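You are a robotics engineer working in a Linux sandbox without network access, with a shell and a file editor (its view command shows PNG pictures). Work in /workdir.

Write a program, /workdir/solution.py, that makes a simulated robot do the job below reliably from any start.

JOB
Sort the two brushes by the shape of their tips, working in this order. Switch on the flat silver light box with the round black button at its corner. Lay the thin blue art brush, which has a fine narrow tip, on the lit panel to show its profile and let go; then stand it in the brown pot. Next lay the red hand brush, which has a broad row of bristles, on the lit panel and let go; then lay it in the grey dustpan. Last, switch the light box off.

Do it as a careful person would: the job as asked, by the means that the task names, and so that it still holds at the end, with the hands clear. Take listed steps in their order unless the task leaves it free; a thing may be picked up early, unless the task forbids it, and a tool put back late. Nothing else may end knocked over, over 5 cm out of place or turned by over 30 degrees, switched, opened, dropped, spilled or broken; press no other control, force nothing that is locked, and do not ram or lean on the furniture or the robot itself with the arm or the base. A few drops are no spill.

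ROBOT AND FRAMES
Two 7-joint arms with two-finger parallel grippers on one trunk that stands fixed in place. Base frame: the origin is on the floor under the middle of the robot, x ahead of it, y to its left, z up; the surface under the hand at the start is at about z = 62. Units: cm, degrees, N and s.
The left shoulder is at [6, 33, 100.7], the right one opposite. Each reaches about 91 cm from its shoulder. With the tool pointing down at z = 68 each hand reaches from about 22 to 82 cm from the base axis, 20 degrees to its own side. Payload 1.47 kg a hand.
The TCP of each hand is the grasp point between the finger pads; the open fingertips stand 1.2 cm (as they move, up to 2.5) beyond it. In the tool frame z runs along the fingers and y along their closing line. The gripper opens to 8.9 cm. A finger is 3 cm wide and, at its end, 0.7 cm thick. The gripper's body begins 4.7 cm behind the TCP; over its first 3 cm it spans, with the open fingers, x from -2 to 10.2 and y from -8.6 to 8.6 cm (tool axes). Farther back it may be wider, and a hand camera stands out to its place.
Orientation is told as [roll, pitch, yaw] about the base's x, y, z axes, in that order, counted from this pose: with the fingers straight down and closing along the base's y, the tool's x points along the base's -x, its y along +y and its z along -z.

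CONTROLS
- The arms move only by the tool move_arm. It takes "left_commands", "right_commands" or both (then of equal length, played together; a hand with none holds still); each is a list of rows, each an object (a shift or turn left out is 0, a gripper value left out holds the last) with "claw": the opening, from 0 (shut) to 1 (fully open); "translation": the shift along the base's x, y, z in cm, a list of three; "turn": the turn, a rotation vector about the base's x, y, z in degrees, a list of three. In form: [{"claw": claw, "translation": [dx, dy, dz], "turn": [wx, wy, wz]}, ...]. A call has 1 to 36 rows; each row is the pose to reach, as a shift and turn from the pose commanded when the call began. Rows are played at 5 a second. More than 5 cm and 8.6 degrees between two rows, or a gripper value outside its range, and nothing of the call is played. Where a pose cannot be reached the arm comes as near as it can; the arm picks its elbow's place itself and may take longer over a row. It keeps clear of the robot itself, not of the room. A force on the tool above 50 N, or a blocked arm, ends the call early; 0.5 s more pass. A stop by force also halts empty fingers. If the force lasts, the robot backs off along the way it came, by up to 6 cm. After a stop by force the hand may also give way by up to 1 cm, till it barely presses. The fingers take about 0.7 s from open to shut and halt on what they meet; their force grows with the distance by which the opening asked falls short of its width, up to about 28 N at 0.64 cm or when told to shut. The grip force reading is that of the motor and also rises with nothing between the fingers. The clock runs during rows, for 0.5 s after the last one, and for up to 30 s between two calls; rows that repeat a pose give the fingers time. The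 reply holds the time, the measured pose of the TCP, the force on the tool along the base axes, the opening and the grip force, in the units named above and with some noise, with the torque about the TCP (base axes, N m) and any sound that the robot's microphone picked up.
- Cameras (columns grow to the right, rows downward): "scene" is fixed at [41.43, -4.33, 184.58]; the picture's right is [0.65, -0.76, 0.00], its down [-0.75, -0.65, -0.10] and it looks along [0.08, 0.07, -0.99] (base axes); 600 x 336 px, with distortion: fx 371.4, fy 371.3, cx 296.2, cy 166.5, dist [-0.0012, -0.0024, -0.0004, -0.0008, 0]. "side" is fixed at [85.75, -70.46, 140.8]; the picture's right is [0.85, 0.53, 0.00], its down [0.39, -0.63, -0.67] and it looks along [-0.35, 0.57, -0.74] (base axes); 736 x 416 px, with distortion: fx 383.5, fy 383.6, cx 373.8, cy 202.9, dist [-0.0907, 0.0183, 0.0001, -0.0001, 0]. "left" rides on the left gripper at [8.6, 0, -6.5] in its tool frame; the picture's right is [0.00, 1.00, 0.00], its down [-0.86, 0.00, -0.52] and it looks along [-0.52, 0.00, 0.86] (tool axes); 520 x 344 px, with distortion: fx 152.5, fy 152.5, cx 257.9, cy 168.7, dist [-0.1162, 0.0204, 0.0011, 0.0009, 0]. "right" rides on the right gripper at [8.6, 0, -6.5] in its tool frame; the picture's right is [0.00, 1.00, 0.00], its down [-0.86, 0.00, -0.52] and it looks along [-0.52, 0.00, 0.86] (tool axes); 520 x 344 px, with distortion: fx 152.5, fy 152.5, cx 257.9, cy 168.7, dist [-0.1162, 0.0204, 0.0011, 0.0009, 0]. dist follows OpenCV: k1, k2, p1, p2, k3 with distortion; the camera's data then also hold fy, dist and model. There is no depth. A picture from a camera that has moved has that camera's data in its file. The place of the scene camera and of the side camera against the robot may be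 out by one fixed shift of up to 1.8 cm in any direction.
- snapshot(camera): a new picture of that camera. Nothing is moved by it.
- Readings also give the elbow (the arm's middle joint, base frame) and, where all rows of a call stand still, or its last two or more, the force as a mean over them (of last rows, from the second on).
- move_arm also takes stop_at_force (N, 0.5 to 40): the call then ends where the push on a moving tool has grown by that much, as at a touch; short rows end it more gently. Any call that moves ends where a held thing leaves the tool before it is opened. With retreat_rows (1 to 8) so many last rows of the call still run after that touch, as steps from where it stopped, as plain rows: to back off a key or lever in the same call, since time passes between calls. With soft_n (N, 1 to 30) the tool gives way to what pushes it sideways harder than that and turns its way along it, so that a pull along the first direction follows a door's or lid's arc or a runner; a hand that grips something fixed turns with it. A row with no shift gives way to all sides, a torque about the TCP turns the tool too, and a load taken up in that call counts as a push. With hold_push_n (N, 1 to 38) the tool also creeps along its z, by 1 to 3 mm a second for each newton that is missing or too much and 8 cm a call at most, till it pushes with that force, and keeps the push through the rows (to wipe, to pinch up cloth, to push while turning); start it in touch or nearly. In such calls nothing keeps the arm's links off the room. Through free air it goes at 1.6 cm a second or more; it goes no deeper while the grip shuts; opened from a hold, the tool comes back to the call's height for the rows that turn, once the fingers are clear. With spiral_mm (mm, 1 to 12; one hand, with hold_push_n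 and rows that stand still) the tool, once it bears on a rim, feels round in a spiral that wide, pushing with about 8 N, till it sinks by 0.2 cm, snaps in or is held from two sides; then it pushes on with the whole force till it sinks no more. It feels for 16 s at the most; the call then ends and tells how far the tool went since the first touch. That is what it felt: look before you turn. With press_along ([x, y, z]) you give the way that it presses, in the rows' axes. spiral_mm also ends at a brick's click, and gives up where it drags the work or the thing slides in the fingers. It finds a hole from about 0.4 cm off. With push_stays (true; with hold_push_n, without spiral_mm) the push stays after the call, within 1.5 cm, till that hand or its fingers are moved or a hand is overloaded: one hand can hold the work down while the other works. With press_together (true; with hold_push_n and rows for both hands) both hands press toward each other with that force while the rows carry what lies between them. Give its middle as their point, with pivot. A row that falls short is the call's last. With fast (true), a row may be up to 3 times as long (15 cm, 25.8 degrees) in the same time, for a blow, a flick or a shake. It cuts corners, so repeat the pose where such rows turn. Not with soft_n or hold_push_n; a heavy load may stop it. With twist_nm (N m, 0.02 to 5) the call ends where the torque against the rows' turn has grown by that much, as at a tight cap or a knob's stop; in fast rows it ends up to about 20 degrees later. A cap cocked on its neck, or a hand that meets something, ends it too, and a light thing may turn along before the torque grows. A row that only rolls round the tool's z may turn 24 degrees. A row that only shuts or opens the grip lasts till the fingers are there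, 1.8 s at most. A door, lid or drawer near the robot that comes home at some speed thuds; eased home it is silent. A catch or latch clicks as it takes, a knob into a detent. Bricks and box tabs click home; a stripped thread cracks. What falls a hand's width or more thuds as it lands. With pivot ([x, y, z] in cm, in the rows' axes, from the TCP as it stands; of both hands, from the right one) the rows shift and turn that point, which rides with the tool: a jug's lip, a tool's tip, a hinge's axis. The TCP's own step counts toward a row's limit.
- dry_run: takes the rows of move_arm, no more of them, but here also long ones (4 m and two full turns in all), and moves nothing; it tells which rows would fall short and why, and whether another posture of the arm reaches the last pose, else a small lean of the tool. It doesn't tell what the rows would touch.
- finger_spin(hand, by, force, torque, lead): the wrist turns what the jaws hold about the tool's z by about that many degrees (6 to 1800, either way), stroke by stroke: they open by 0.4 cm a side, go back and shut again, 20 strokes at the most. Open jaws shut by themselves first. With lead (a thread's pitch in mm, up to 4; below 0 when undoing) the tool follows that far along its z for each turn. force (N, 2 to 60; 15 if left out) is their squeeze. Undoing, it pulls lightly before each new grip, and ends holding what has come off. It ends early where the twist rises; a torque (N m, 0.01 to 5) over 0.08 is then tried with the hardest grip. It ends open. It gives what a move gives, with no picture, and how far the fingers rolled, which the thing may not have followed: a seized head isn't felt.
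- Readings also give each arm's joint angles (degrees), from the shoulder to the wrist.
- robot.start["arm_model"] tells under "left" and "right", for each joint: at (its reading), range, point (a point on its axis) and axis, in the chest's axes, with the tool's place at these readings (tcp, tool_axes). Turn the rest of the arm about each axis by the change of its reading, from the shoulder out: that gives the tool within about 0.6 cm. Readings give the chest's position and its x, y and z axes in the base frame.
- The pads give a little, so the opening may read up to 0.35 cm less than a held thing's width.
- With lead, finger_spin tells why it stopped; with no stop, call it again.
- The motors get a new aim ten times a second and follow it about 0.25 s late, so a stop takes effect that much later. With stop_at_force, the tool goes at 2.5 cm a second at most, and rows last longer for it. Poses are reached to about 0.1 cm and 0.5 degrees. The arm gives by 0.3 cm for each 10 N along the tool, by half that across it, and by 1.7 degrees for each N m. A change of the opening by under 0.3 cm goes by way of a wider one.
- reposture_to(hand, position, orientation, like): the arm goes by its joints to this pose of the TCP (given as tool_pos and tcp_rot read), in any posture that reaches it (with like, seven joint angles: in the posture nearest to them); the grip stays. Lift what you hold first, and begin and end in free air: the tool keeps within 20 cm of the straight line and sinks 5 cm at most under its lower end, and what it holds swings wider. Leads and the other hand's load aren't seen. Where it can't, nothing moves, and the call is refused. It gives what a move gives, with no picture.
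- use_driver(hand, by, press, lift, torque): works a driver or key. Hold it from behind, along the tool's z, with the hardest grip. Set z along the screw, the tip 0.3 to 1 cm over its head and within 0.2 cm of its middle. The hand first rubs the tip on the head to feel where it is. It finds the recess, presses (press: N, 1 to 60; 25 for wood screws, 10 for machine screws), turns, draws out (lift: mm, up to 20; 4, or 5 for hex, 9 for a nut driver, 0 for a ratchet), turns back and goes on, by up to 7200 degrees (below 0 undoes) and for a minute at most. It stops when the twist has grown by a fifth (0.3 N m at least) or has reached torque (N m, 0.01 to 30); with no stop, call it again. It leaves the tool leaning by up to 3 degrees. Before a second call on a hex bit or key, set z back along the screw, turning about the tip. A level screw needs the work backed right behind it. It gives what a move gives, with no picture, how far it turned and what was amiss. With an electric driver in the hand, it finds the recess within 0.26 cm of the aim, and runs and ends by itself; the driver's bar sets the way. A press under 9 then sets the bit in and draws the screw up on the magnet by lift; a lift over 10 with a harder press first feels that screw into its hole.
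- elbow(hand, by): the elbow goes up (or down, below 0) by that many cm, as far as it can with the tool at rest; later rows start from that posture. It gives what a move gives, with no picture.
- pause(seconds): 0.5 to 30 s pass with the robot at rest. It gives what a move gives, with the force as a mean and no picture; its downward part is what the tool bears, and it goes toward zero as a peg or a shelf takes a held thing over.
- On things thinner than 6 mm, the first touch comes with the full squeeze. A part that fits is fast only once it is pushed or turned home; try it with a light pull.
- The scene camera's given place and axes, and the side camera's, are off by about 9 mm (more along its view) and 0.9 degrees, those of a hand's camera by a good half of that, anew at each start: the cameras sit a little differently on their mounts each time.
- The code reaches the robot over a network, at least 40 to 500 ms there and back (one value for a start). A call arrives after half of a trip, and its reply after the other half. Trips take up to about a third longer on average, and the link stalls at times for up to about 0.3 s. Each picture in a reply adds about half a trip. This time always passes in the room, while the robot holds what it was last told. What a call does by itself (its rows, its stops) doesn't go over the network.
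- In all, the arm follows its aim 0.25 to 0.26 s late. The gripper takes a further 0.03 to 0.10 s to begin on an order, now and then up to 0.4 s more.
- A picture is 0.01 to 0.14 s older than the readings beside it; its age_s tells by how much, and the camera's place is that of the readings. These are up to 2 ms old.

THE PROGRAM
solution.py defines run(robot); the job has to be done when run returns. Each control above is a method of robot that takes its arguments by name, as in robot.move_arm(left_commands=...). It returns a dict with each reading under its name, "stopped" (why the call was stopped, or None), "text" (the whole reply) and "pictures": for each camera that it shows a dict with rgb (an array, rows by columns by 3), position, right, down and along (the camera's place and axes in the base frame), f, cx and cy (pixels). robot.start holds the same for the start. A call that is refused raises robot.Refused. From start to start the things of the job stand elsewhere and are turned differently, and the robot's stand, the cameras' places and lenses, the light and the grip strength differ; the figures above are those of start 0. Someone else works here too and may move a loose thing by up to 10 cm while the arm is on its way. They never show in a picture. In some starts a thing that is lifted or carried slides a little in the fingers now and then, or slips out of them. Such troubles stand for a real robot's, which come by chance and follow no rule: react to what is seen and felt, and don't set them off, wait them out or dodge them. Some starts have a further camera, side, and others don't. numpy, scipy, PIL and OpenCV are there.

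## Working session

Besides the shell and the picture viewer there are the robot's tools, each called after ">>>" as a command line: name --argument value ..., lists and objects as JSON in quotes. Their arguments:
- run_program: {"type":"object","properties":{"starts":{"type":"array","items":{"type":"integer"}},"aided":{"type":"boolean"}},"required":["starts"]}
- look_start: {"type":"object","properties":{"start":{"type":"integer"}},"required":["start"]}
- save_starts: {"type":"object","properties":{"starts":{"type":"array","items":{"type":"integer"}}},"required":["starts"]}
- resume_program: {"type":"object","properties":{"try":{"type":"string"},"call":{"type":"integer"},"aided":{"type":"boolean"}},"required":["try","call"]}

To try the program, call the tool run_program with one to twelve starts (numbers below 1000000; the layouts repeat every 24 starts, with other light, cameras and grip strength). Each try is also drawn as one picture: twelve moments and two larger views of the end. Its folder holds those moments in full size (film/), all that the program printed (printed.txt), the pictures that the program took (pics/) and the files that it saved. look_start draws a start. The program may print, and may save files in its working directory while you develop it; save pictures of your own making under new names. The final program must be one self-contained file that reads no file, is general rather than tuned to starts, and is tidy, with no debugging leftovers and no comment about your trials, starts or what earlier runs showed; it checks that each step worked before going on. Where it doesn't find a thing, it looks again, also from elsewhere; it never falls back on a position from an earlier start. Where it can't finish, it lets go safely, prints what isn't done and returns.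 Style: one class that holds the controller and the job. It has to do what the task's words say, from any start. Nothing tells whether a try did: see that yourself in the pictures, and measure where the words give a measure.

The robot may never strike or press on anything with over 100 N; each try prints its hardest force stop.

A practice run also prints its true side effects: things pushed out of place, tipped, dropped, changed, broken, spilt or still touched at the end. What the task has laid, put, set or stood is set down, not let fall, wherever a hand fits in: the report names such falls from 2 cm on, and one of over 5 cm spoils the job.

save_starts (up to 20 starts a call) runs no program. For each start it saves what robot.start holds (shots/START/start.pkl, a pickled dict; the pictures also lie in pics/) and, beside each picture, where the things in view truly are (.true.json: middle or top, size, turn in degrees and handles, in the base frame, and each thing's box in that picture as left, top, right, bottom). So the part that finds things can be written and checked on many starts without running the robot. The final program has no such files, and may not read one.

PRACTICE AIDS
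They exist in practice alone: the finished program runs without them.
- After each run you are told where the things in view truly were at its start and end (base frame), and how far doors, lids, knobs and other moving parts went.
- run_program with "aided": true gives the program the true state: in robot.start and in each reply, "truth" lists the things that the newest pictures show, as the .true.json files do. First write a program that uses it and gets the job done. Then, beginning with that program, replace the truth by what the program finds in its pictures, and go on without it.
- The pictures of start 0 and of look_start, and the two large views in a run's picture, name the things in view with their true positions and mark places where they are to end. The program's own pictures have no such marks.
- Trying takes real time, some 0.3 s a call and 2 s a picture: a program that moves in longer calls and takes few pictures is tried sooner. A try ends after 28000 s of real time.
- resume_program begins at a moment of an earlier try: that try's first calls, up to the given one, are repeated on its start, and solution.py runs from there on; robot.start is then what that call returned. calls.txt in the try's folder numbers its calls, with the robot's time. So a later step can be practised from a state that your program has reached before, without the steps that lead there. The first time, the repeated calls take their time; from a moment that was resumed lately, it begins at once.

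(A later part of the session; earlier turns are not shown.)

View /workdir/v/a.jpg

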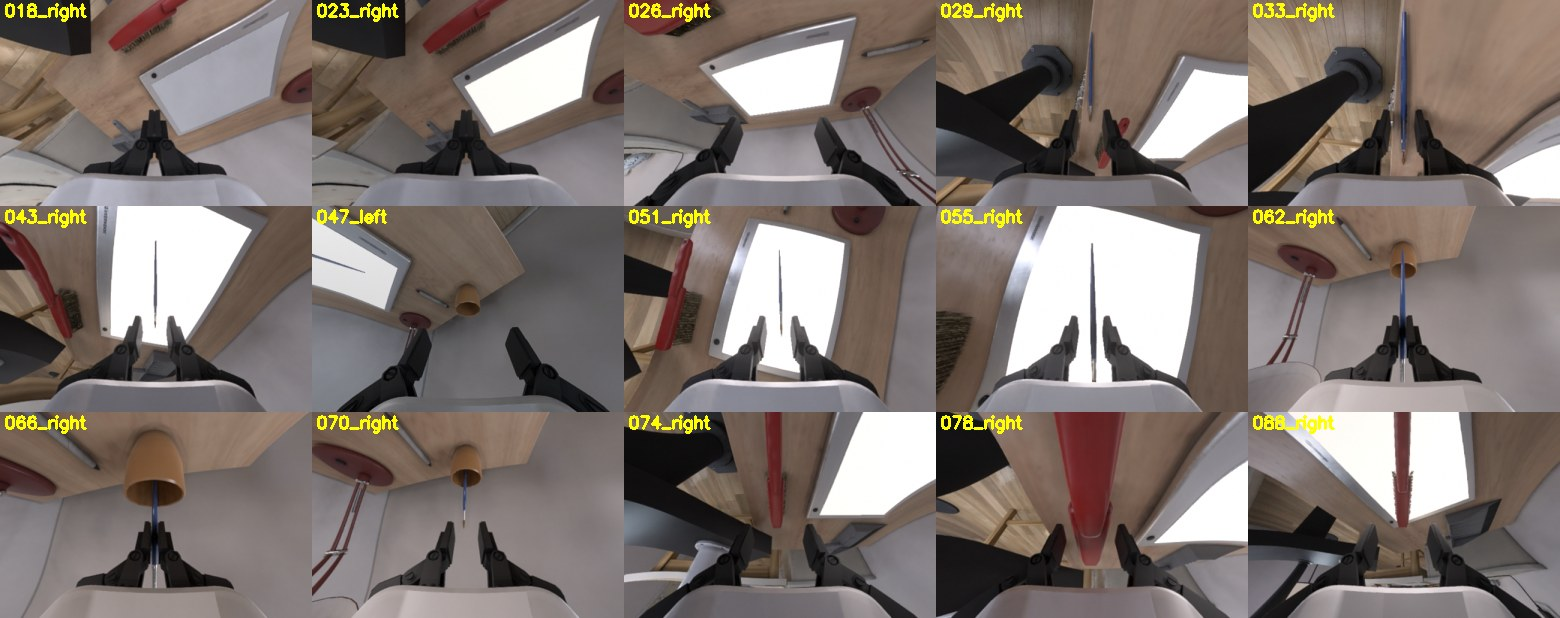

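>>> run_program --starts '[186,187,188,189,190,191,192,193,194,195,196,209]'

```text
start 186: the program ran to its end; ended at 258 s after 99 calls; force stops 0; side effects: none; picture: runs/052_start186/film.png
truly, at the start (base frame, cm): light box power button middle [63.0, -16.5, 64.2], slid to -0.0 (shut 0.0, open 0.2); art brush middle [44.8, 5.4, 62.5], turned 87.0 degrees; light box top top [77.9, 0.0, 64.2], turned -90.0 degrees; brush water pot middle [46.4, 39.3, 66.2], turned 12.0 degrees; hand brush middle [51.0, -6.9, 65.9], turned -90.0 degrees; dustpan middle [69.2, -37.0, 65.2], turned 0.0 degrees
truly, at the end (base frame, cm): light box power button middle [63.0, -16.5, 64.2], slid to -0.0 (shut 0.0, open 0.2); art brush middle [45.3, 42.8, 71.9], turned 112.0 degrees; light box top top [77.9, 0.0, 64.2], turned -90.0 degrees; brush water pot middle [46.4, 39.3, 66.2], turned 12.0 degrees; hand brush middle [73.8, -33.1, 66.3], turned -110.0 degrees; dustpan middle [69.2, -37.0, 65.2], turned 0.0 degrees
truly, parts that move: light box power button slides from 0 (shut) to 2 (open) mm: -0 at the start, -0 to 1.4 on the way, -0 at the end; top plan chest drawer slides from 0 (shut) to 613 (open) mm: 0 at the start, 0 to 0 on the way, 0 at the end; second plan chest drawer slides from 0 (shut) to 613 (open) mm: 0 at the start, 0 to 0 on the way, 0 at the end; third plan chest drawer slides from 0 (shut) to 613 (open) mm: 0 at the start, 0 to 0 on the way, 0 at the end; desk lamp switch slides from 0 (shut) to 2 (open) mm: -0 at the start, -0 to -0 on the way, -0 at the end; fourth plan chest drawer slides from 0 (shut) to 613 (open) mm: 0 at the start, 0 to 0 on the way, 0 at the end
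Setback: the art brush is not in the fingers
The job is done.

start 187: the program ran to its end; ended at 229 s after 88 calls; force stops 0; side effects: none; picture: runs/052_start187/film.png
truly, at the start (base frame, cm): light box power button middle [58.0, -11.5, 64.2], slid to -0.0 (shut 0.0, open 0.2); art brush middle [38.4, 9.2, 62.5], turned -85.0 degrees; light box top top [72.9, 5.0, 64.2], turned -90.0 degrees; brush water pot middle [52.1, 45.0, 66.2], turned 29.0 degrees; hand brush middle [46.0, -1.9, 65.9], turned -90.0 degrees; dustpan middle [78.8, -34.6, 65.2], turned 166.0 degrees; paper blending stump middle [66.0, 38.0, 62.7], turned -90.0 degrees; light box middle [72.0, 5.0, 63.1], turned -90.0 degrees; desk lamp middle [80.5, 35.0, 84.8], turned -65.0 degrees
truly, at the end (base frame, cm): light box power button middle [58.0, -11.5, 64.2], slid to -0.0 (shut 0.0, open 0.2); art brush middle [52.9, 48.6, 71.9], turned 77.0 degrees; light box top top [72.9, 5.0, 64.2], turned -90.0 degrees; brush water pot middle [52.1, 45.0, 66.2], turned 29.0 degrees; hand brush middle [74.7, -29.6, 66.3], turned -84.0 degrees; dustpan middle [78.8, -34.6, 65.2], turned 166.0 degrees
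truly, parts that move: light box power button slides from 0 (shut) to 2 (open) mm: -0 at the start, -0 to 1.4 on the way, -0 at the end; top plan chest drawer slides from 0 (shut) to 613 (open) mm: 0 at the start, 0 to 0 on the way, 0 at the end; second plan chest drawer slides from 0 (shut) to 613 (open) mm: 0 at the start, 0 to 0 on the way, 0 at the end; third plan chest drawer slides from 0 (shut) to 613 (open) mm: 0 at the start, 0 to 0 on the way, 0 at the end; desk lamp switch slides from 0 (shut) to 2 (open) mm: -0 at the start, -0 to -0 on the way, -0 at the end; fourth plan chest drawer slides from 0 (shut) to 613 (open) mm: 0 at the start, 0 to 0 on the way, 0 at the end
The job is done.

start 188: the program ran to its end; ended at 231 s after 90 calls; force stops 0; side effects: none; picture: runs/052_start188/film.png
truly, at the start (base frame, cm): light box power button middle [58.0, -16.5, 64.2], slid to -0.0 (shut 0.0, open 0.2); art brush middle [43.0, 15.0, 62.5], turned -90.0 degrees; light box top top [72.9, 0.0, 64.2], turned -90.0 degrees; brush water pot middle [54.1, 36.9, 66.2], turned 6.0 degrees; hand brush middle [49.7, -1.3, 65.9], turned -102.0 degrees; dustpan middle [55.1, -41.4, 65.2], turned -8.0 degrees
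truly, at the end (base frame, cm): light box power button middle [58.0, -16.5, 64.2], slid to -0.0 (shut 0.0, open 0.2); art brush middle [56.3, 39.9, 71.8], turned 56.0 degrees; light box top top [72.9, 0.0, 64.2], turned -90.0 degrees; brush water pot middle [54.1, 36.9, 66.2], turned 6.0 degrees; hand brush middle [60.7, -38.0, 66.3], turned -118.0 degrees; dustpan middle [55.1, -41.4, 65.2], turned -8.0 degrees
truly, parts that move: light box power button slides from 0 (shut) to 2 (open) mm: -0 at the start, -0 to 1.4 on the way, -0 at the end; top plan chest drawer slides from 0 (shut) to 613 (open) mm: 0 at the start, 0 to 0 on the way, 0 at the end; second plan chest drawer slides from 0 (shut) to 613 (open) mm: 0 at the start, 0 to 0 on the way, 0 at the end; third plan chest drawer slides from 0 (shut) to 613 (open) mm: 0 at the start, 0 to 0 on the way, 0 at the end; desk lamp switch slides from 0 (shut) to 2 (open) mm: -0 at the start, -0 to -0 on the way, -0 at the end; fourth plan chest drawer slides from 0 (shut) to 613 (open) mm: 0 at the start, 0 to 0 on the way, 0 at the end
The job is done.

start 189: the program ran to its end; ended at 247 s after 86 calls; force stops 0; side effects: none; picture: runs/052_start189/film.png
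truly, at the start (base frame, cm): light box power button middle [53.0, -11.5, 64.2], slid to -0.0 (shut 0.0, open 0.2); art brush middle [38.0, 20.0, 62.5], turned -90.0 degrees; light box top top [67.9, 5.0, 64.2], turned -90.0 degrees; brush water pot middle [43.1, 45.0, 66.2], turned 151.0 degrees; hand brush middle [46.9, 12.7, 65.9], turned -93.0 degrees; dustpan middle [49.6, -37.4, 65.2], turned 179.0 degrees; light box middle [67.0, 5.0, 63.1], turned -90.0 degrees; paper blending stump middle [61.0, 38.0, 62.7], turned -90.0 degrees; desk lamp middle [75.5, 35.0, 84.8], turned -65.0 degrees
truly, at the end (base frame, cm): light box power button middle [53.0, -11.5, 64.2], slid to -0.0 (shut 0.0, open 0.2); art brush middle [42.6, 48.7, 71.8], turned 98.0 degrees; light box top top [67.9, 5.0, 64.2], turned -90.0 degrees; brush water pot middle [43.1, 45.0, 66.2], turned 151.0 degrees; hand brush middle [44.6, -33.1, 66.3], turned -70.0 degrees; dustpan middle [49.6, -37.4, 65.2], turned 179.0 degrees
truly, parts that move: light box power button slides from 0 (shut) to 2 (open) mm: -0 at the start, -0 to 1.4 on the way, -0 at the end; top plan chest drawer slides from 0 (shut) to 613 (open) mm: 0 at the start, 0 to 0 on the way, 0 at the end; second plan chest drawer slides from 0 (shut) to 613 (open) mm: 0 at the start, 0 to 0 on the way, 0 at the end; third plan chest drawer slides from 0 (shut) to 613 (open) mm: 0 at the start, 0 to 0 on the way, 0 at the end; fourth plan chest drawer slides from 0 (shut) to 613 (open) mm: 0 at the start, 0 to 0 on the way, 0 at the end
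The job is done.

start 190: the program ran to its end; ended at 234 s after 94 calls; force stops 0; side effects: none; picture: runs/052_start190/film.png
truly, at the start (base frame, cm): light box power button middle [63.0, -11.5, 64.2], slid to -0.0 (shut 0.0, open 0.2); art brush middle [44.6, 10.5, 62.5], turned 84.0 degrees; light box top top [77.9, 5.0, 64.2], turned -90.0 degrees; brush water pot middle [52.5, 38.0, 66.2], turned -135.0 degrees; hand brush middle [51.5, -18.8, 65.9], turned -102.0 degrees; dustpan middle [81.9, -33.8, 65.2], turned -173.0 degrees
truly, at the end (base frame, cm): light box power button middle [63.0, -11.5, 64.2], slid to -0.0 (shut 0.0, open 0.2); art brush middle [52.1, 41.7, 71.8], turned 97.0 degrees; light box top top [77.9, 5.0, 64.2], turned -90.0 degrees; brush water pot middle [52.5, 38.0, 66.2], turned -135.0 degrees; hand brush middle [77.1, -30.6, 66.3], turned -63.0 degrees; dustpan middle [81.9, -33.8, 65.2], turned -173.0 degrees
truly, parts that move: light box power button slides from 0 (shut) to 2 (open) mm: -0 at the start, -0 to 1.4 on the way, -0 at the end; top plan chest drawer slides from 0 (shut) to 613 (open) mm: 0 at the start, 0 to 0 on the way, 0 at the end; second plan chest drawer slides from 0 (shut) to 613 (open) mm: 0 at the start, 0 to 0 on the way, 0 at the end; third plan chest drawer slides from 0 (shut) to 613 (open) mm: 0 at the start, 0 to 0 on the way, 0 at the end; desk lamp switch slides from 0 (shut) to 2 (open) mm: -0 at the start, -0 to -0 on the way, -0 at the end
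The job is done.

start 191: the program ran to its end; ended at 243 s after 97 calls; force stops 0; side effects: none; picture: runs/052_start191/film.png
truly, at the start (base frame, cm): light box power button middle [58.0, -6.5, 64.2], slid to -0.0 (shut 0.0, open 0.2); art brush middle [43.0, 25.0, 62.5], turned -90.0 degrees; light box top top [72.9, 10.0, 64.2], turned -90.0 degrees; brush water pot middle [45.9, 52.1, 66.2], turned 82.0 degrees; hand brush middle [46.0, 3.1, 65.9], turned -90.0 degrees; dustpan middle [63.2, -32.4, 65.2], turned 1.0 degrees
truly, at the end (base frame, cm): light box power button middle [58.0, -6.5, 64.2], slid to -0.0 (shut 0.0, open 0.2); art brush middle [46.0, 55.8, 71.9], turned 94.0 degrees; light box top top [72.9, 10.0, 64.2], turned -90.0 degrees; brush water pot middle [45.9, 52.1, 66.2], turned 82.0 degrees; hand brush middle [68.5, -28.7, 66.3], turned -109.0 degrees; dustpan middle [63.2, -32.4, 65.2], turned 1.0 degrees; cotton rag middle [38.5, -66.4, 80.3], its own corners [[26.5, -55.3, 80.3], [27.0, -76.9, 80.4], [48.9, -76.6, 80.3], [48.5, -55.1, 80.5]], 100% lying open
truly, parts that move: light box power button slides from 0 (shut) to 2 (open) mm: -0 at the start, -0 to 1.3 on the way, -0 at the end; top plan chest drawer slides from 0 (shut) to 613 (open) mm: 0 at the start, 0 to 0 on the way, 0 at the end; second plan chest drawer slides from 0 (shut) to 613 (open) mm: 0 at the start, 0 to 0 on the way, 0 at the end; third plan chest drawer slides from 0 (shut) to 613 (open) mm: 0 at the start, 0 to 0 on the way, 0 at the end; fourth plan chest drawer slides from 0 (shut) to 613 (open) mm: 0 at the start, 0 to 0 on the way, 0 at the end; desk lamp switch slides from 0 (shut) to 2 (open) mm: -0 at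 the start, -0 to -0 on the way, -0 at the end
The job is done.

start 192: the program ran to its end; ended at 237 s after 88 calls; force stops 0; side effects: none; picture: runs/052_start192/film.png
truly, at the start (base frame, cm): light box power button middle [53.0, -6.5, 64.2], slid to -0.0 (shut 0.0, open 0.2); art brush middle [46.4, 25.3, 62.5], turned 81.0 degrees; light box top top [67.9, 10.0, 64.2], turned -90.0 degrees; brush water pot middle [38.5, 52.8, 66.2], turned -123.0 degrees; hand brush middle [41.0, 3.1, 65.9], turned -90.0 degrees; dustpan middle [58.5, -30.3, 65.2], turned -13.0 degrees; light box middle [67.0, 10.0, 63.1], turned -90.0 degrees; paper blending stump middle [61.0, 43.0, 62.7], turned -90.0 degrees
truly, at the end (base frame, cm): light box power button middle [53.0, -6.5, 64.2], slid to -0.0 (shut 0.0, open 0.2); art brush middle [39.3, 56.4, 71.9], turned 88.0 degrees; light box top top [67.9, 10.0, 64.2], turned -90.0 degrees; brush water pot middle [38.5, 52.8, 66.2], turned -123.0 degrees; hand brush middle [64.1, -27.1, 66.3], turned -123.0 degrees; dustpan middle [58.5, -30.3, 65.2], turned -13.0 degrees
truly, parts that move: light box power button slides from 0 (shut) to 2 (open) mm: -0 at the start, -0 to 1.4 on the way, -0 at the end; top plan chest drawer slides from 0 (shut) to 613 (open) mm: 0 at the start, 0 to 0 on the way, 0 at the end; second plan chest drawer slides from 0 (shut) to 613 (open) mm: 0 at the start, 0 to 0 on the way, 0 at the end; desk lamp switch slides from 0 (shut) to 2 (open) mm: -0 at the start, -0 to -0 on the way, -0 at the end
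The job is done.

start 193: the program ran to its end; ended at 240 s after 99 calls; force stops 0; side effects: none; picture: runs/052_start193/film.png
truly, at the start (base frame, cm): art brush middle [37.9, 30.8, 62.5], turned 91.0 degrees; light box top top [72.9, 10.0, 64.2], turned -90.0 degrees; brush water pot middle [52.1, 48.0, 66.2], turned -77.0 degrees; hand brush middle [46.0, 3.1, 65.9], turned -90.0 degrees; dustpan middle [66.6, -28.0, 65.2], turned 11.0 degrees
truly, at the end (base frame, cm): light box power button middle [58.0, -6.5, 64.2], slid to -0.0 (shut 0.0, open 0.2); art brush middle [52.9, 51.6, 71.8], turned 78.0 degrees; light box top top [72.9, 10.0, 64.2], turned -90.0 degrees; brush water pot middle [52.1, 48.0, 66.2], turned -77.0 degrees; hand brush middle [71.1, -23.3, 66.3], turned -100.0 degrees; dustpan middle [66.6, -28.0, 65.2], turned 11.0 degrees
truly, parts that move: top plan chest drawer slides from 0 (shut) to 613 (open) mm: 0 at the start, 0 to 0 on the way, 0 at the end; second plan chest drawer slides from 0 (shut) to 613 (open) mm: 0 at the start, 0 to 0 on the way, 0 at the end; light box power button slides from 0 (shut) to 2 (open) mm: -0 at the start, -0 to 1.3 on the way, -0 at the end; third plan chest drawer slides from 0 (shut) to 613 (open) mm: 0 at the start, 0 to 0 on the way, 0 at the end; desk lamp switch slides from 0 (shut) to 2 (open) mm: -0 at the start, -0 to -0 on the way, -0 at the end; fourth plan chest drawer slides from 0 (shut) to 613 (open) mm: 0 at the start, 0 to 0 on the way, 0 at the end
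Setback: the art brush is not between the fingers
The job is done.

start 194: the program ran to its end; ended at 244 s after 90 calls; force stops 0; side effects: none; picture: runs/052_start194/film.png
truly, at the start (base frame, cm): light box power button middle [63.0, -16.5, 64.2], slid to -0.0 (shut 0.0, open 0.2); art brush middle [51.3, 19.8, 62.5], turned 71.0 degrees; light box top top [77.9, 0.0, 64.2], turned -90.0 degrees; brush water pot middle [57.9, 43.4, 66.2], turned 119.0 degrees; hand brush middle [51.0, -6.9, 65.9], turned -90.0 degrees; dustpan middle [60.8, -41.8, 65.2], turned -7.0 degrees
truly, at the end (base frame, cm): light box power button middle [63.0, -16.5, 64.2], slid to -0.0 (shut 0.0, open 0.2); art brush middle [59.4, 46.8, 71.8], turned 70.0 degrees; light box top top [77.9, 0.0, 64.2], turned -90.0 degrees; brush water pot middle [57.9, 43.4, 66.2], turned 119.0 degrees; hand brush middle [65.9, -38.9, 66.3], turned -116.0 degrees; dustpan middle [60.8, -41.8, 65.2], turned -7.0 degrees
truly, parts that move: light box power button slides from 0 (shut) to 2 (open) mm: -0 at the start, -0 to 1.4 on the way, -0 at the end; top plan chest drawer slides from 0 (shut) to 613 (open) mm: 0 at the start, 0 to 0 on the way, 0 at the end; second plan chest drawer slides from 0 (shut) to 613 (open) mm: 0 at the start, 0 to 0 on the way, 0 at the end; third plan chest drawer slides from 0 (shut) to 613 (open) mm: 0 at the start, 0 to 0 on the way, 0 at the end; fourth plan chest drawer slides from 0 (shut) to 613 (open) mm: 0 at the start, 0 to 0 on the way, 0 at the end; desk lamp switch slides from 0 (shut) to 2 (open) mm: -0 at the start, -0 to -0 on the way, -0 at the end
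The job is done.

start 195: the program ran to its end; ended at 215 s after 88 calls; force stops 0; side effects: none; picture: runs/052_start195/film.png
truly, at the start (base frame, cm): light box power button middle [58.0, -6.5, 64.2], slid to -0.0 (shut 0.0, open 0.2); art brush middle [40.5, 13.6, 62.5], turned -95.0 degrees; light box top top [72.9, 10.0, 64.2], turned -90.0 degrees; brush water pot middle [53.4, 47.0, 66.2], turned 163.0 degrees; hand brush middle [46.0, 3.1, 65.9], turned -90.0 degrees; dustpan middle [62.4, -27.8, 65.2], turned 0.0 degrees; desk lamp middle [80.5, 40.0, 84.8], turned -65.0 degrees; light box middle [72.0, 10.0, 63.1], turned -90.0 degrees; paper blending stump middle [66.0, 43.0, 62.7], turned -90.0 degrees; desk lamp switch middle [89.0, 38.8, 64.2], slid to -0.0 (shut 0.0, open 0.2)
truly, at the end (base frame, cm): light box power button middle [58.0, -6.5, 64.2], slid to -0.0 (shut 0.0, open 0.2); art brush middle [54.2, 50.6, 71.9], turned 77.0 degrees; light box top top [72.9, 10.0, 64.2], turned -90.0 degrees; brush water pot middle [53.4, 47.0, 66.2], turned 163.0 degrees; hand brush middle [67.1, -24.0, 66.3], turned -110.0 degrees; dustpan middle [62.4, -27.8, 65.2], turned 0.0 degrees; cotton rag middle [38.5, -66.4, 80.3], its own corners [[26.5, -55.3, 80.3], [27.0, -76.9, 80.4], [48.9, -76.6, 80.3], [48.5, -55.1, 80.5]], 100% lying open
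truly, parts that move: light box power button slides from 0 (shut) to 2 (open) mm: -0 at the start, -0 to 1.4 on the way, -0 at the end; desk lamp switch slides from 0 (shut) to 2 (open) mm: -0 at the start, -0 to -0 on the way, -0 at the end; top plan chest drawer slides from 0 (shut) to 613 (open) mm: 0 at the start, 0 to 0 on the way, 0 at the end; second plan chest drawer slides from 0 (shut) to 613 (open) mm: 0 at the start, 0 to 0 on the way, 0 at the end; third plan chest drawer slides from 0 (shut) to 613 (open) mm: 0 at the start, 0 to 0 on the way, 0 at the end; fourth plan chest drawer slides from 0 (shut) to 613 (open) mm: 0 at the start, 0 to 0 on the way, 0 at the end
The job is done.

start 196: the program ran to its end; ended at 247 s after 89 calls; force stops 0; side effects: none; picture: runs/052_start196/film.png
truly, at the start (base frame, cm): light box power button middle [63.0, -11.5, 64.2], slid to -0.0 (shut 0.0, open 0.2); art brush middle [47.8, 23.1, 62.5], turned -43.0 degrees; light box top top [77.9, 5.0, 64.2], turned -90.0 degrees; brush water pot middle [53.7, 37.9, 66.2], turned -107.0 degrees; hand brush middle [51.0, -1.9, 65.9], turned -90.0 degrees; dustpan middle [57.0, -34.6, 65.2], turned 16.0 degrees
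truly, at the end (base frame, cm): light box power button middle [63.0, -11.5, 64.2], slid to -0.0 (shut 0.0, open 0.2); art brush middle [53.5, 41.6, 71.9], turned 92.0 degrees; light box top top [77.9, 5.0, 64.2], turned -90.0 degrees; brush water pot middle [53.7, 37.9, 66.2], turned -107.0 degrees; hand brush middle [60.7, -29.2, 66.3], turned -94.0 degrees; dustpan middle [57.0, -34.6, 65.2], turned 16.0 degrees
truly, parts that move: light box power button slides from 0 (shut) to 2 (open) mm: -0 at the start, -0 to 1.4 on the way, -0 at the end; top plan chest drawer slides from 0 (shut) to 613 (open) mm: 0 at the start, 0 to 0 on the way, 0 at the end; second plan chest drawer slides from 0 (shut) to 613 (open) mm: 0 at the start, 0 to 0 on the way, 0 at the end; third plan chest drawer slides from 0 (shut) to 613 (open) mm: 0 at the start, 0 to 0 on the way, 0 at the end; desk lamp switch slides from 0 (shut) to 2 (open) mm: -0 at the start, -0 to -0 on the way, -0 at the end
The job is done.

start 209: the program ran to its end; ended at 217 s after 83 calls; force stops 0; side effects: none; picture: runs/052_start209/film.png
truly, at the start (base frame, cm): light box power button middle [58.0, -16.5, 64.2], slid to -0.0 (shut 0.0, open 0.2); art brush middle [51.8, 14.1, 62.5], turned -101.0 degrees; light box top top [72.9, 0.0, 64.2], turned -90.0 degrees; brush water pot middle [45.9, 32.6, 66.2], turned 96.0 degrees; hand brush middle [41.8, -4.6, 65.9], turned -86.0 degrees; dustpan middle [64.2, -37.0, 65.2], turned 0.0 degrees; desk lamp middle [80.5, 30.0, 84.8], turned -65.0 degrees; paper blending stump middle [66.0, 33.0, 62.7], turned -90.0 degrees; light box middle [72.0, 0.0, 63.1], turned -90.0 degrees; desk lamp switch middle [89.0,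 28.8, 64.2], slid to -0.0 (shut 0.0, open 0.2)
truly, at the end (base frame, cm): light box power button middle [58.0, -16.5, 64.2], slid to -0.0 (shut 0.0, open 0.2); art brush middle [45.8, 36.3, 71.8], turned 94.0 degrees; light box top top [72.9, 0.0, 64.2], turned -90.0 degrees; brush water pot middle [45.9, 32.6, 66.2], turned 96.0 degrees; hand brush middle [68.8, -33.5, 66.3], turned -110.0 degrees; dustpan middle [64.2, -37.0, 65.2], turned 0.0 degrees
truly, parts that move: light box power button slides from 0 (shut) to 2 (open) mm: -0 at the start, -0 to 1.3 on the way, -0 at the end; desk lamp switch slides from 0 (shut) to 2 (open) mm: -0 at the start, -0 to -0 on the way, -0 at the end; top plan chest drawer slides from 0 (shut) to 613 (open) mm: 0 at the start, 0 to 0 on the way, 0 at the end; second plan chest drawer slides from 0 (shut) to 613 (open) mm: 0 at the start, 0 to 0 on the way, 0 at the end; third plan chest drawer slides from 0 (shut) to 613 (open) mm: 0 at the start, 0 to 0 on the way, 0 at the end; fourth plan chest drawer slides from 0 (shut) to 613 (open) mm: 0 at the start, 0 to 0 on the way, 0 at the end
The job is done.
```

```bash
cd /workdir; md5sum solution.py bak/final_2010.py; python3 ck.py '052_start18*' '052_start19[01]'; cp v/a.jpg v/b.jpg; python3 ck.py '052_start19[2-6]' '052_start209'; cat fz4.out; wc -l f1.txt f2.txt
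```

```text
9515f3a0b961a44b4028e52fcf8c03b8  solution.py
9515f3a0b961a44b4028e52fcf8c03b8  bak/final_2010.py
[5, 5, 5, 5, 5, 5]
[5, 4, 3, 5, 5, 5]
ok 48 of 48; wall: 0.8 1.1 1.4 2.6 2.7 4.0 4.2 4.2 4.3 4.3 4.5 5.3 5.7 5.9 5.9 6.0 6.8 7.0 7.6 7.8  swivel: 48 48 53 54 62 64 66 66 
14 ok wall 0.8 ('travel<rest<approach', array([ 49., -23., -38])) calls 99 sw 26 el 6 re 1/0 DROP [ 41 21 62 -228] A; #26 A lost 24s
16 ok wall 1.4 ('travel<rest<approach', array([ 38., -20., -31])) calls 98 sw 22 el 5 re 1/0 DROP [ 40 24 62 -281] A; #26 A lost 117s
18 ok wall 4.3 calls 155 sw 64 el 12 re 0/0 MOVE art [50 7 62 57]; #26 A gone; DROP [ 55 -8 62 -106] brush on its back; #39 H lost; DROP [ 82 -41 62 -26] brush on its back; #94 H lost; #111 no way to take H; MOVE han [ 70 -7 64 -271]; #119 H gone; DROP [ 68 1 64 -395] brush on its right; #131 H lost
20 ok wall 2.7 ('travel<rest<approach', array([ 37., -20., -30])) calls 135 sw 43 el 5 re 0/0 MOVE art [ 69 -0 64 -261]; #39 A gone; MOVE art [ 61 -3 64 -223]; #64 A gone 147s
23 ok wall 12.0 calls 105 sw 18 el 3 re 0/0 DROP [ 60 -2 64 -60] brush on its left; #57 H lost; MOVE dus [ 63 -28 62 7]; #84 H does not lie well within dustpan 20s
39 ok wall 12.4 calls 123 sw 29 el 6 re 1/0 DROP [ 64 -13 62 -447] A; #42 A lost; #48 no clear way for right hand; DROP [ 49 -47 64 -241] brush on its right; #99 H lost 117s
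40 ok wall 2.6 ('travel<rest<approach', array([ 31., -19., -25])) calls 140 sw 28 el 9 re 1/0 DROP [48 1 62 85] A; #45 A lost; MOVE art [ 63 -11 64 -255]; #68 A gone 86s
44 ok wall 1.1 ('reposture_to<straighten<survey', array([116., -25., -87])) calls 132 sw 32 el 3 re 2/0 MOVE art [ 63 -4 64 -217]; #40 A gone; MOVE art [ 73 3 64 -228]; #65 A gone; DROP [ 45 -7 62 -263] brush on its right; #95 H lost 130s
  24 f1.txt
  24 f2.txt
  48 total
```

View /workdir/v/b.jpg

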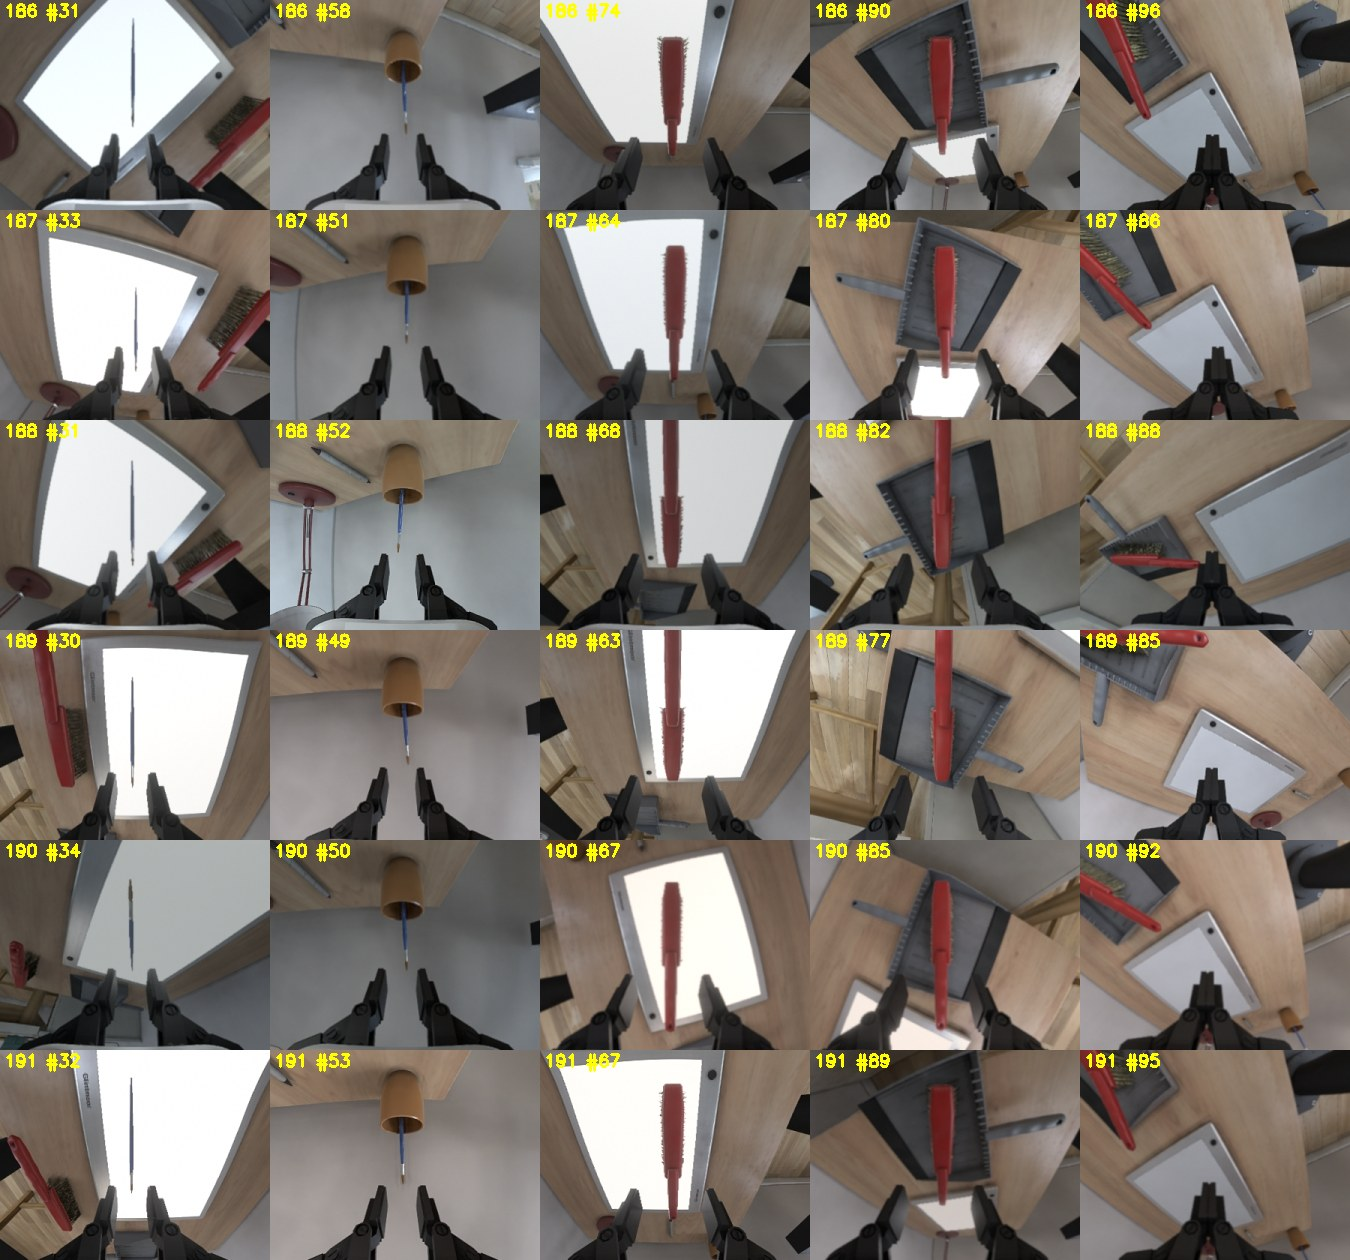

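View /workdir/v/a.jpg

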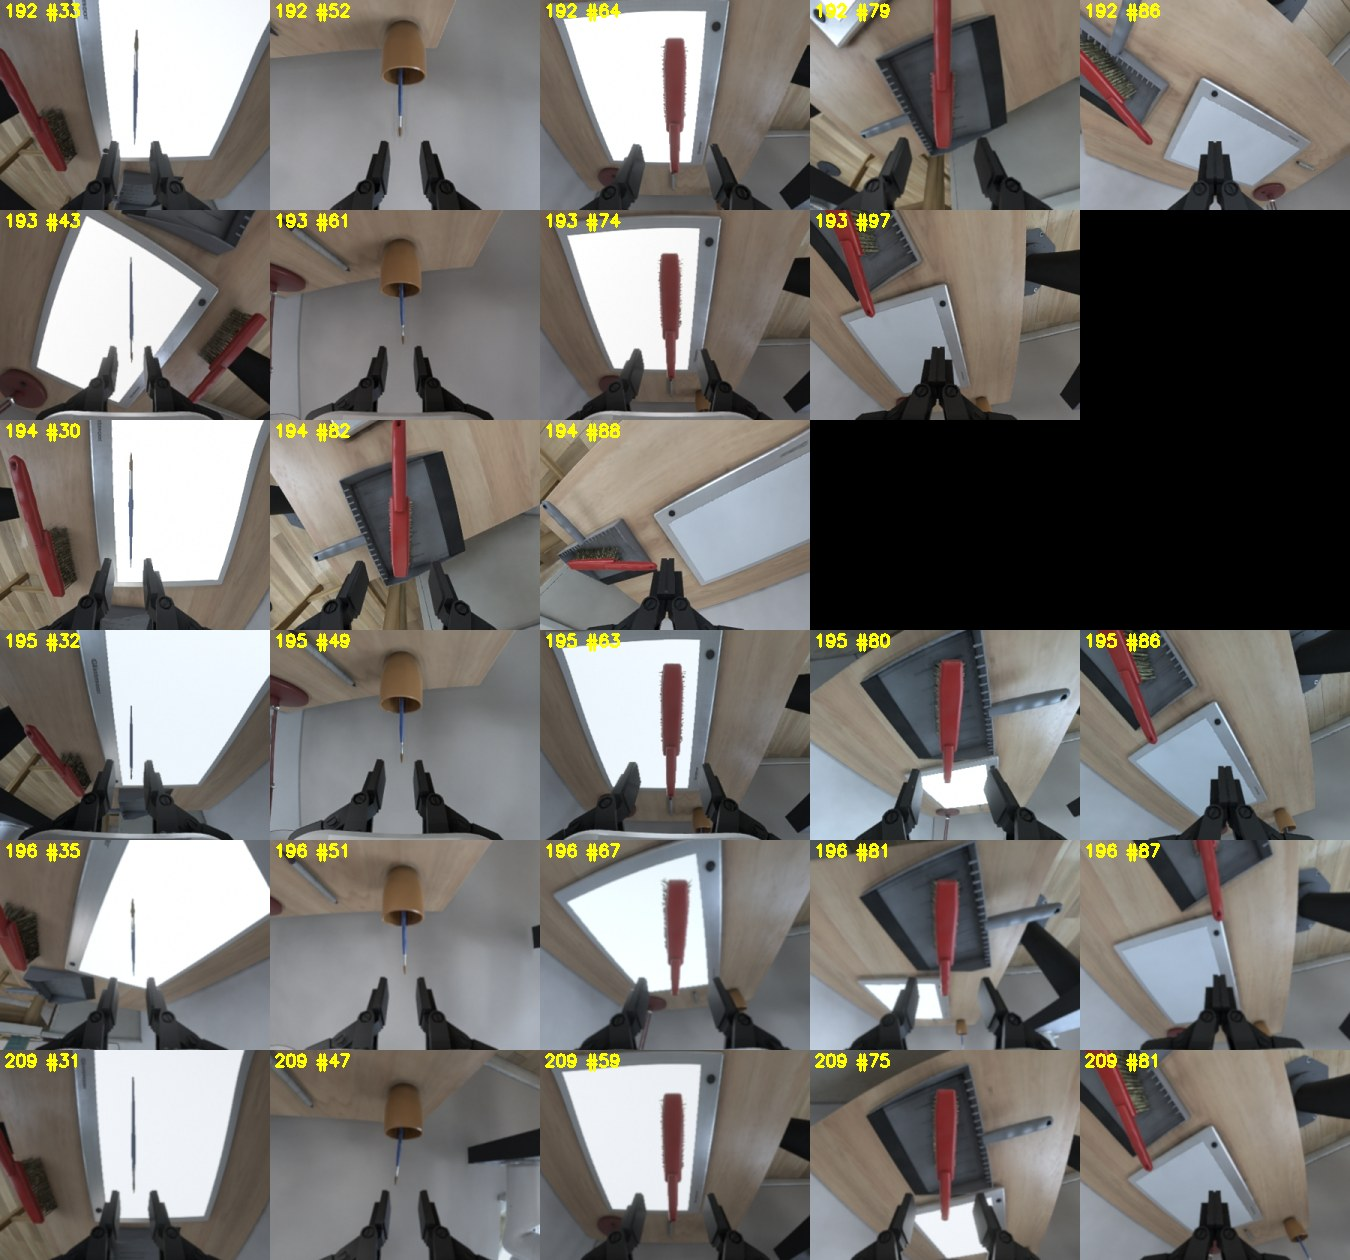

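```bash
cd /workdir && md5sum solution.py && cat allp.py && python3 allp.py 052_start194 6 26 && cp v/a.jpg v/a194.jpg && python3 allp.py 052_start190 6 21 && cp v/a.jpg v/a190.jpg && ls -d */052_start186 052_start186 2>/dev/null
```

```text
9515f3a0b961a44b4028e52fcf8c03b8  solution.py
import sys,glob,os,cv2; from mont import mont
d=glob.glob('runs/'+sys.argv[1])[0]; a,b=int(sys.argv[2]),int(sys.argv[3])
fs=[f for f in sorted(glob.glob(d+'/pics/*.png')) if not os.path.basename(f).startswith('000_')][a:b]
cv2.imwrite('v/a.jpg',mont([cv2.resize(cv2.imread(f),(312,206),interpolation=cv2.INTER_AREA) for f in fs],5,[os.path.basename(f)[:-4] for f in fs]),[1,88]); print(len(fs))
20
15
runs/052_start186
```

View /workdir/v/a194.jpg

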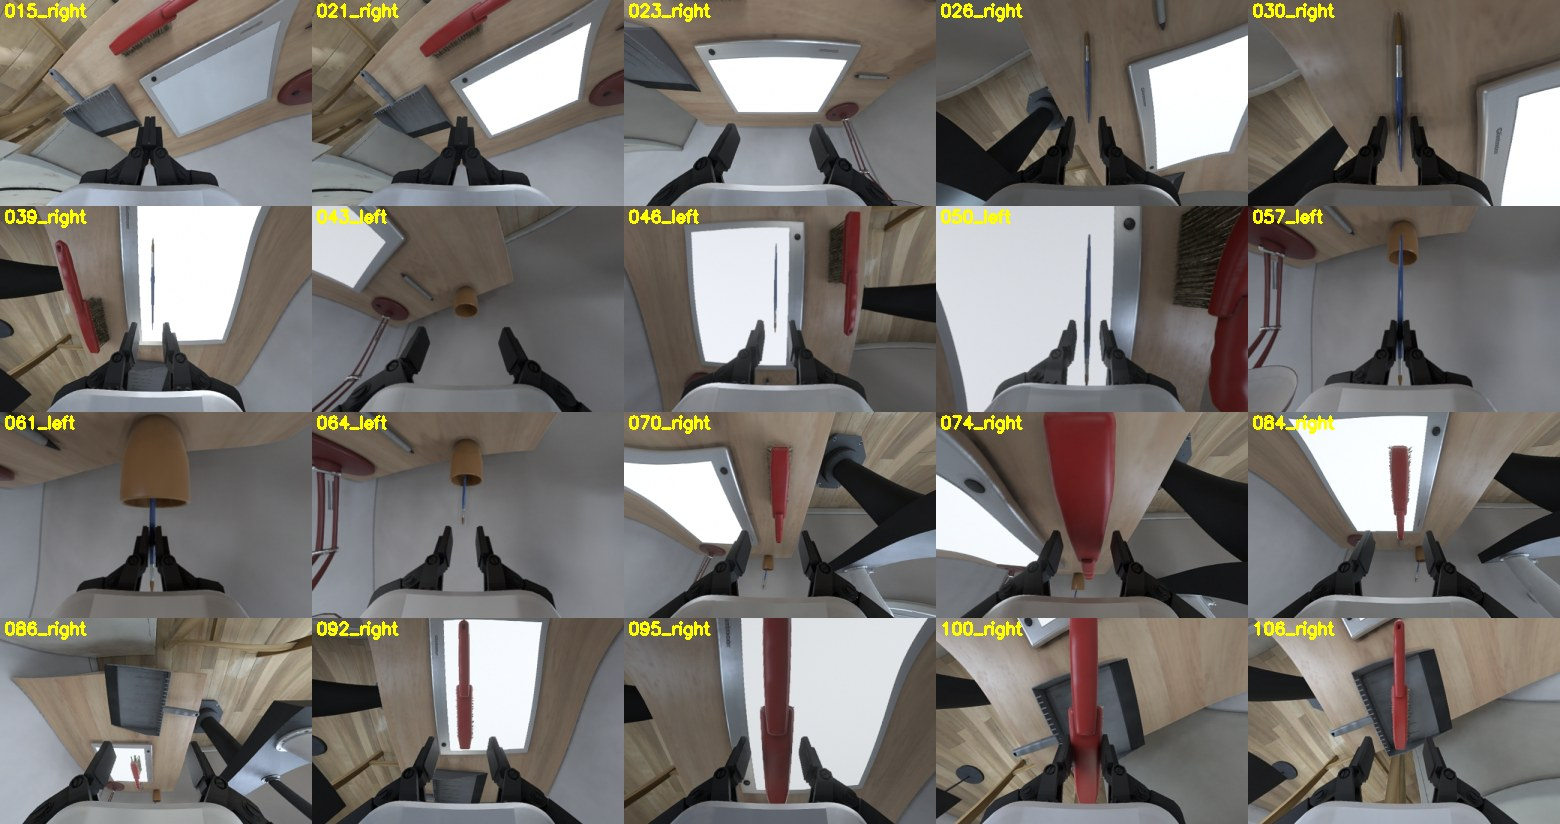

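View /workdir/v/a190.jpg

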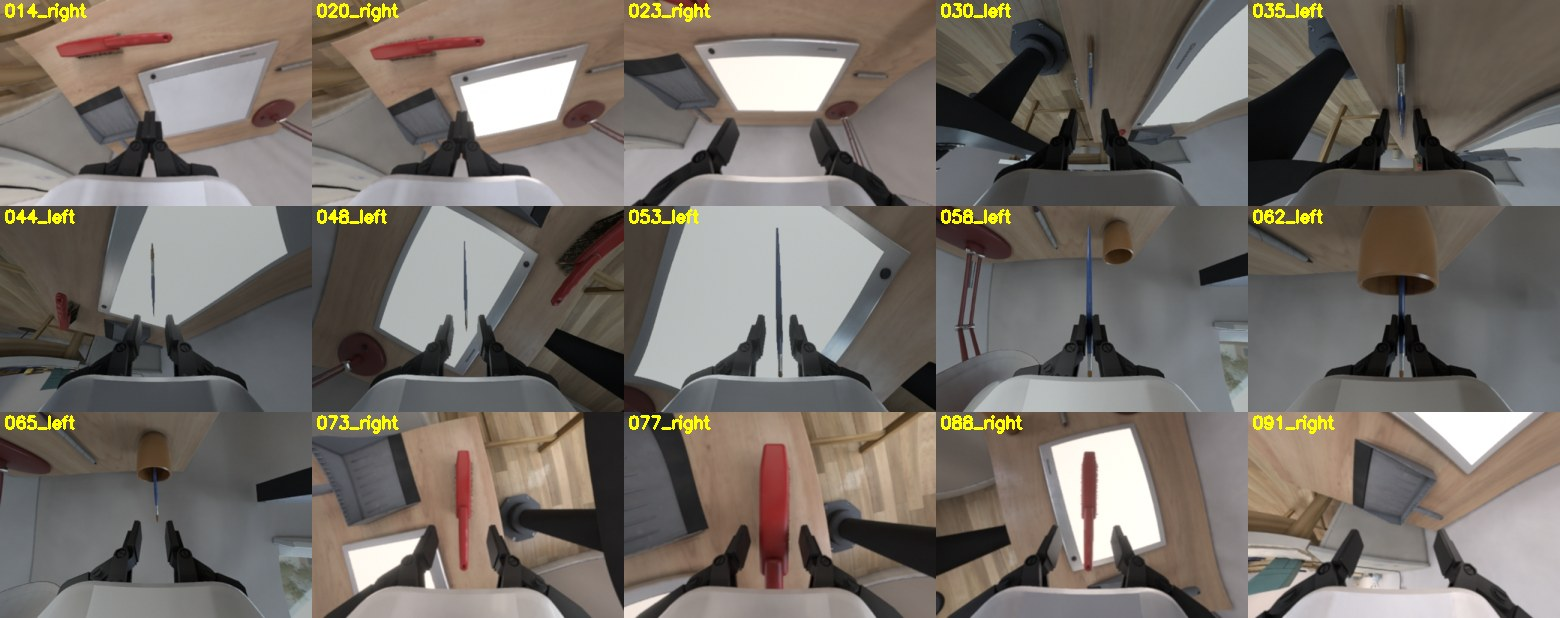

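```bash
cd /workdir && ls runs/052_start186 runs/052_start186/pics && cat runs/052_start186/printed.txt && cat runs/052_start186/calls.txt | cut -c1-200 | head -90
```

```text
runs/052_start186:
calls.txt
film
film.png
pics
printed.txt
solution.py

runs/052_start186/pics:
000_left.json
000_left.png
000_right.json
000_right.png
000_scene.json
000_scene.png
000_side.json
000_side.png
001_scene.json
001_scene.png
002_left.json
002_left.png
003_right.json
003_right.png
008_scene.json
008_scene.png
009_left.json
009_left.png
010_right.json
010_right.png
014_right.json
014_right.png
020_right.json
020_right.png
022_right.json
022_right.png
026_left.json
026_left.png
031_left.json
031_left.png
040_left.json
040_left.png
044_left.json
044_left.png
049_left.json
049_left.png
055_right.json
055_right.png
059_left.json
059_left.png
063_left.json
063_left.png
069_left.json
069_left.png
073_left.json
073_left.png
076_left.json
076_left.png
085_right.json
085_right.png
089_right.json
089_right.png
097_right.json
097_right.png
100_right.json
100_right.png
102_right.json
102_right.png
106_right.json
106_right.png
110_right.json
110_right.png
116_right.json
116_right.png
119_right.json
119_right.png
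123_right.json
123_right.png
Setback: the art brush is not in the fingers
The job is done.
1 0.1 s snapshot
2 0.4 s snapshot
3 0.6 s snapshot
4 7.5 s move_arm
5 9.5 s reposture_to
6 12.4 s move_arm
7 12.5 s snapshot
8 12.8 s snapshot
9 13.1 s snapshot
10 19.5 s move_arm
11 23.4 s move_arm
12 23.5 s snapshot
13 26.5 s move_arm
14 29.8 s move_arm
15 32.3 s move_arm
16 32.5 s snapshot
17 35.3 s move_arm
18 35.5 s snapshot
19 43.3 s move_arm
20 47.2 s move_arm
21 47.3 s snapshot
22 50.1 s move_arm
23 55.8 s move_arm
24 56.0 s snapshot
25 57.6 s move_arm
26 59.7 s move_arm
27 64.8 s move_arm
28 69.8 s move_arm
29 71.7 s move_arm
30 73.9 s move_arm
31 74.1 s snapshot
32 77.3 s elbow
33 79.7 s move_arm
34 79.8 s snapshot
35 82.8 s move_arm
36 88.2 s move_arm
37 88.4 s snapshot
38 90.0 s move_arm
39 92.0 s move_arm
40 97.0 s move_arm
41 100.8 s move_arm
42 101.0 s snapshot
43 106.7 s move_arm
44 111.4 s move_arm
45 111.6 s snapshot
46 114.3 s move_arm
47 119.6 s move_arm
48 120.0 s snapshot
49 121.6 s move_arm
50 123.7 s move_arm
51 129.0 s move_arm
52 129.2 s snapshot
53 132.4 s move_arm
54 138.1 s move_arm
55 138.2 s snapshot
56 140.0 s move_arm
57 142.2 s move_arm
58 142.4 s snapshot
59 146.6 s elbow
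60 150.7 s move_arm
61 154.5 s move_arm
62 159.6 s move_arm
63 164.4 s move_arm
64 164.6 s snapshot
65 168.1 s move_arm
66 173.2 s move_arm
67 173.4 s snapshot
68 175.8 s move_arm
69 177.8 s move_arm
70 182.8 s move_arm
71 187.6 s move_arm
72 189.5 s move_arm
73 191.8 s move_arm
74 191.9 s snapshot
75 197.2 s move_arm
76 197.4 s snapshot
77 203.2 s move_arm
78 203.4 s snapshot
79 207.1 s move_arm
80 212.4 s move_arm
81 212.5 s snapshot
82 214.3 s move_arm
83 216.4 s move_arm
84 221.3 s move_arm
85 221.5 s snapshot
86 223.8 s move_arm
87 228.1 s move_arm
88 229.9 s move_arm
89 232.2 s move_arm
90 232.4 s snapshot
```

```bash
cd /workdir && python3 allp.py 052_start186 6 32 && cp v/a.jpg v/a186.jpg && python3 -m py_compile solution.py && grep -nE "open\(|pickle|imwrite|truth|import " solution.py; grep -c "^class " solution.py; awk 'length>120' solution.py | wc -l; cmp solution.py runs/052_start186/solution.py && echo same
```

```text
24
7:from contextlib import suppress
8:from itertools import product
10:import cv2
11:import numpy as np
12:from scipy.spatial.transform import Rotation
1
0
same
```

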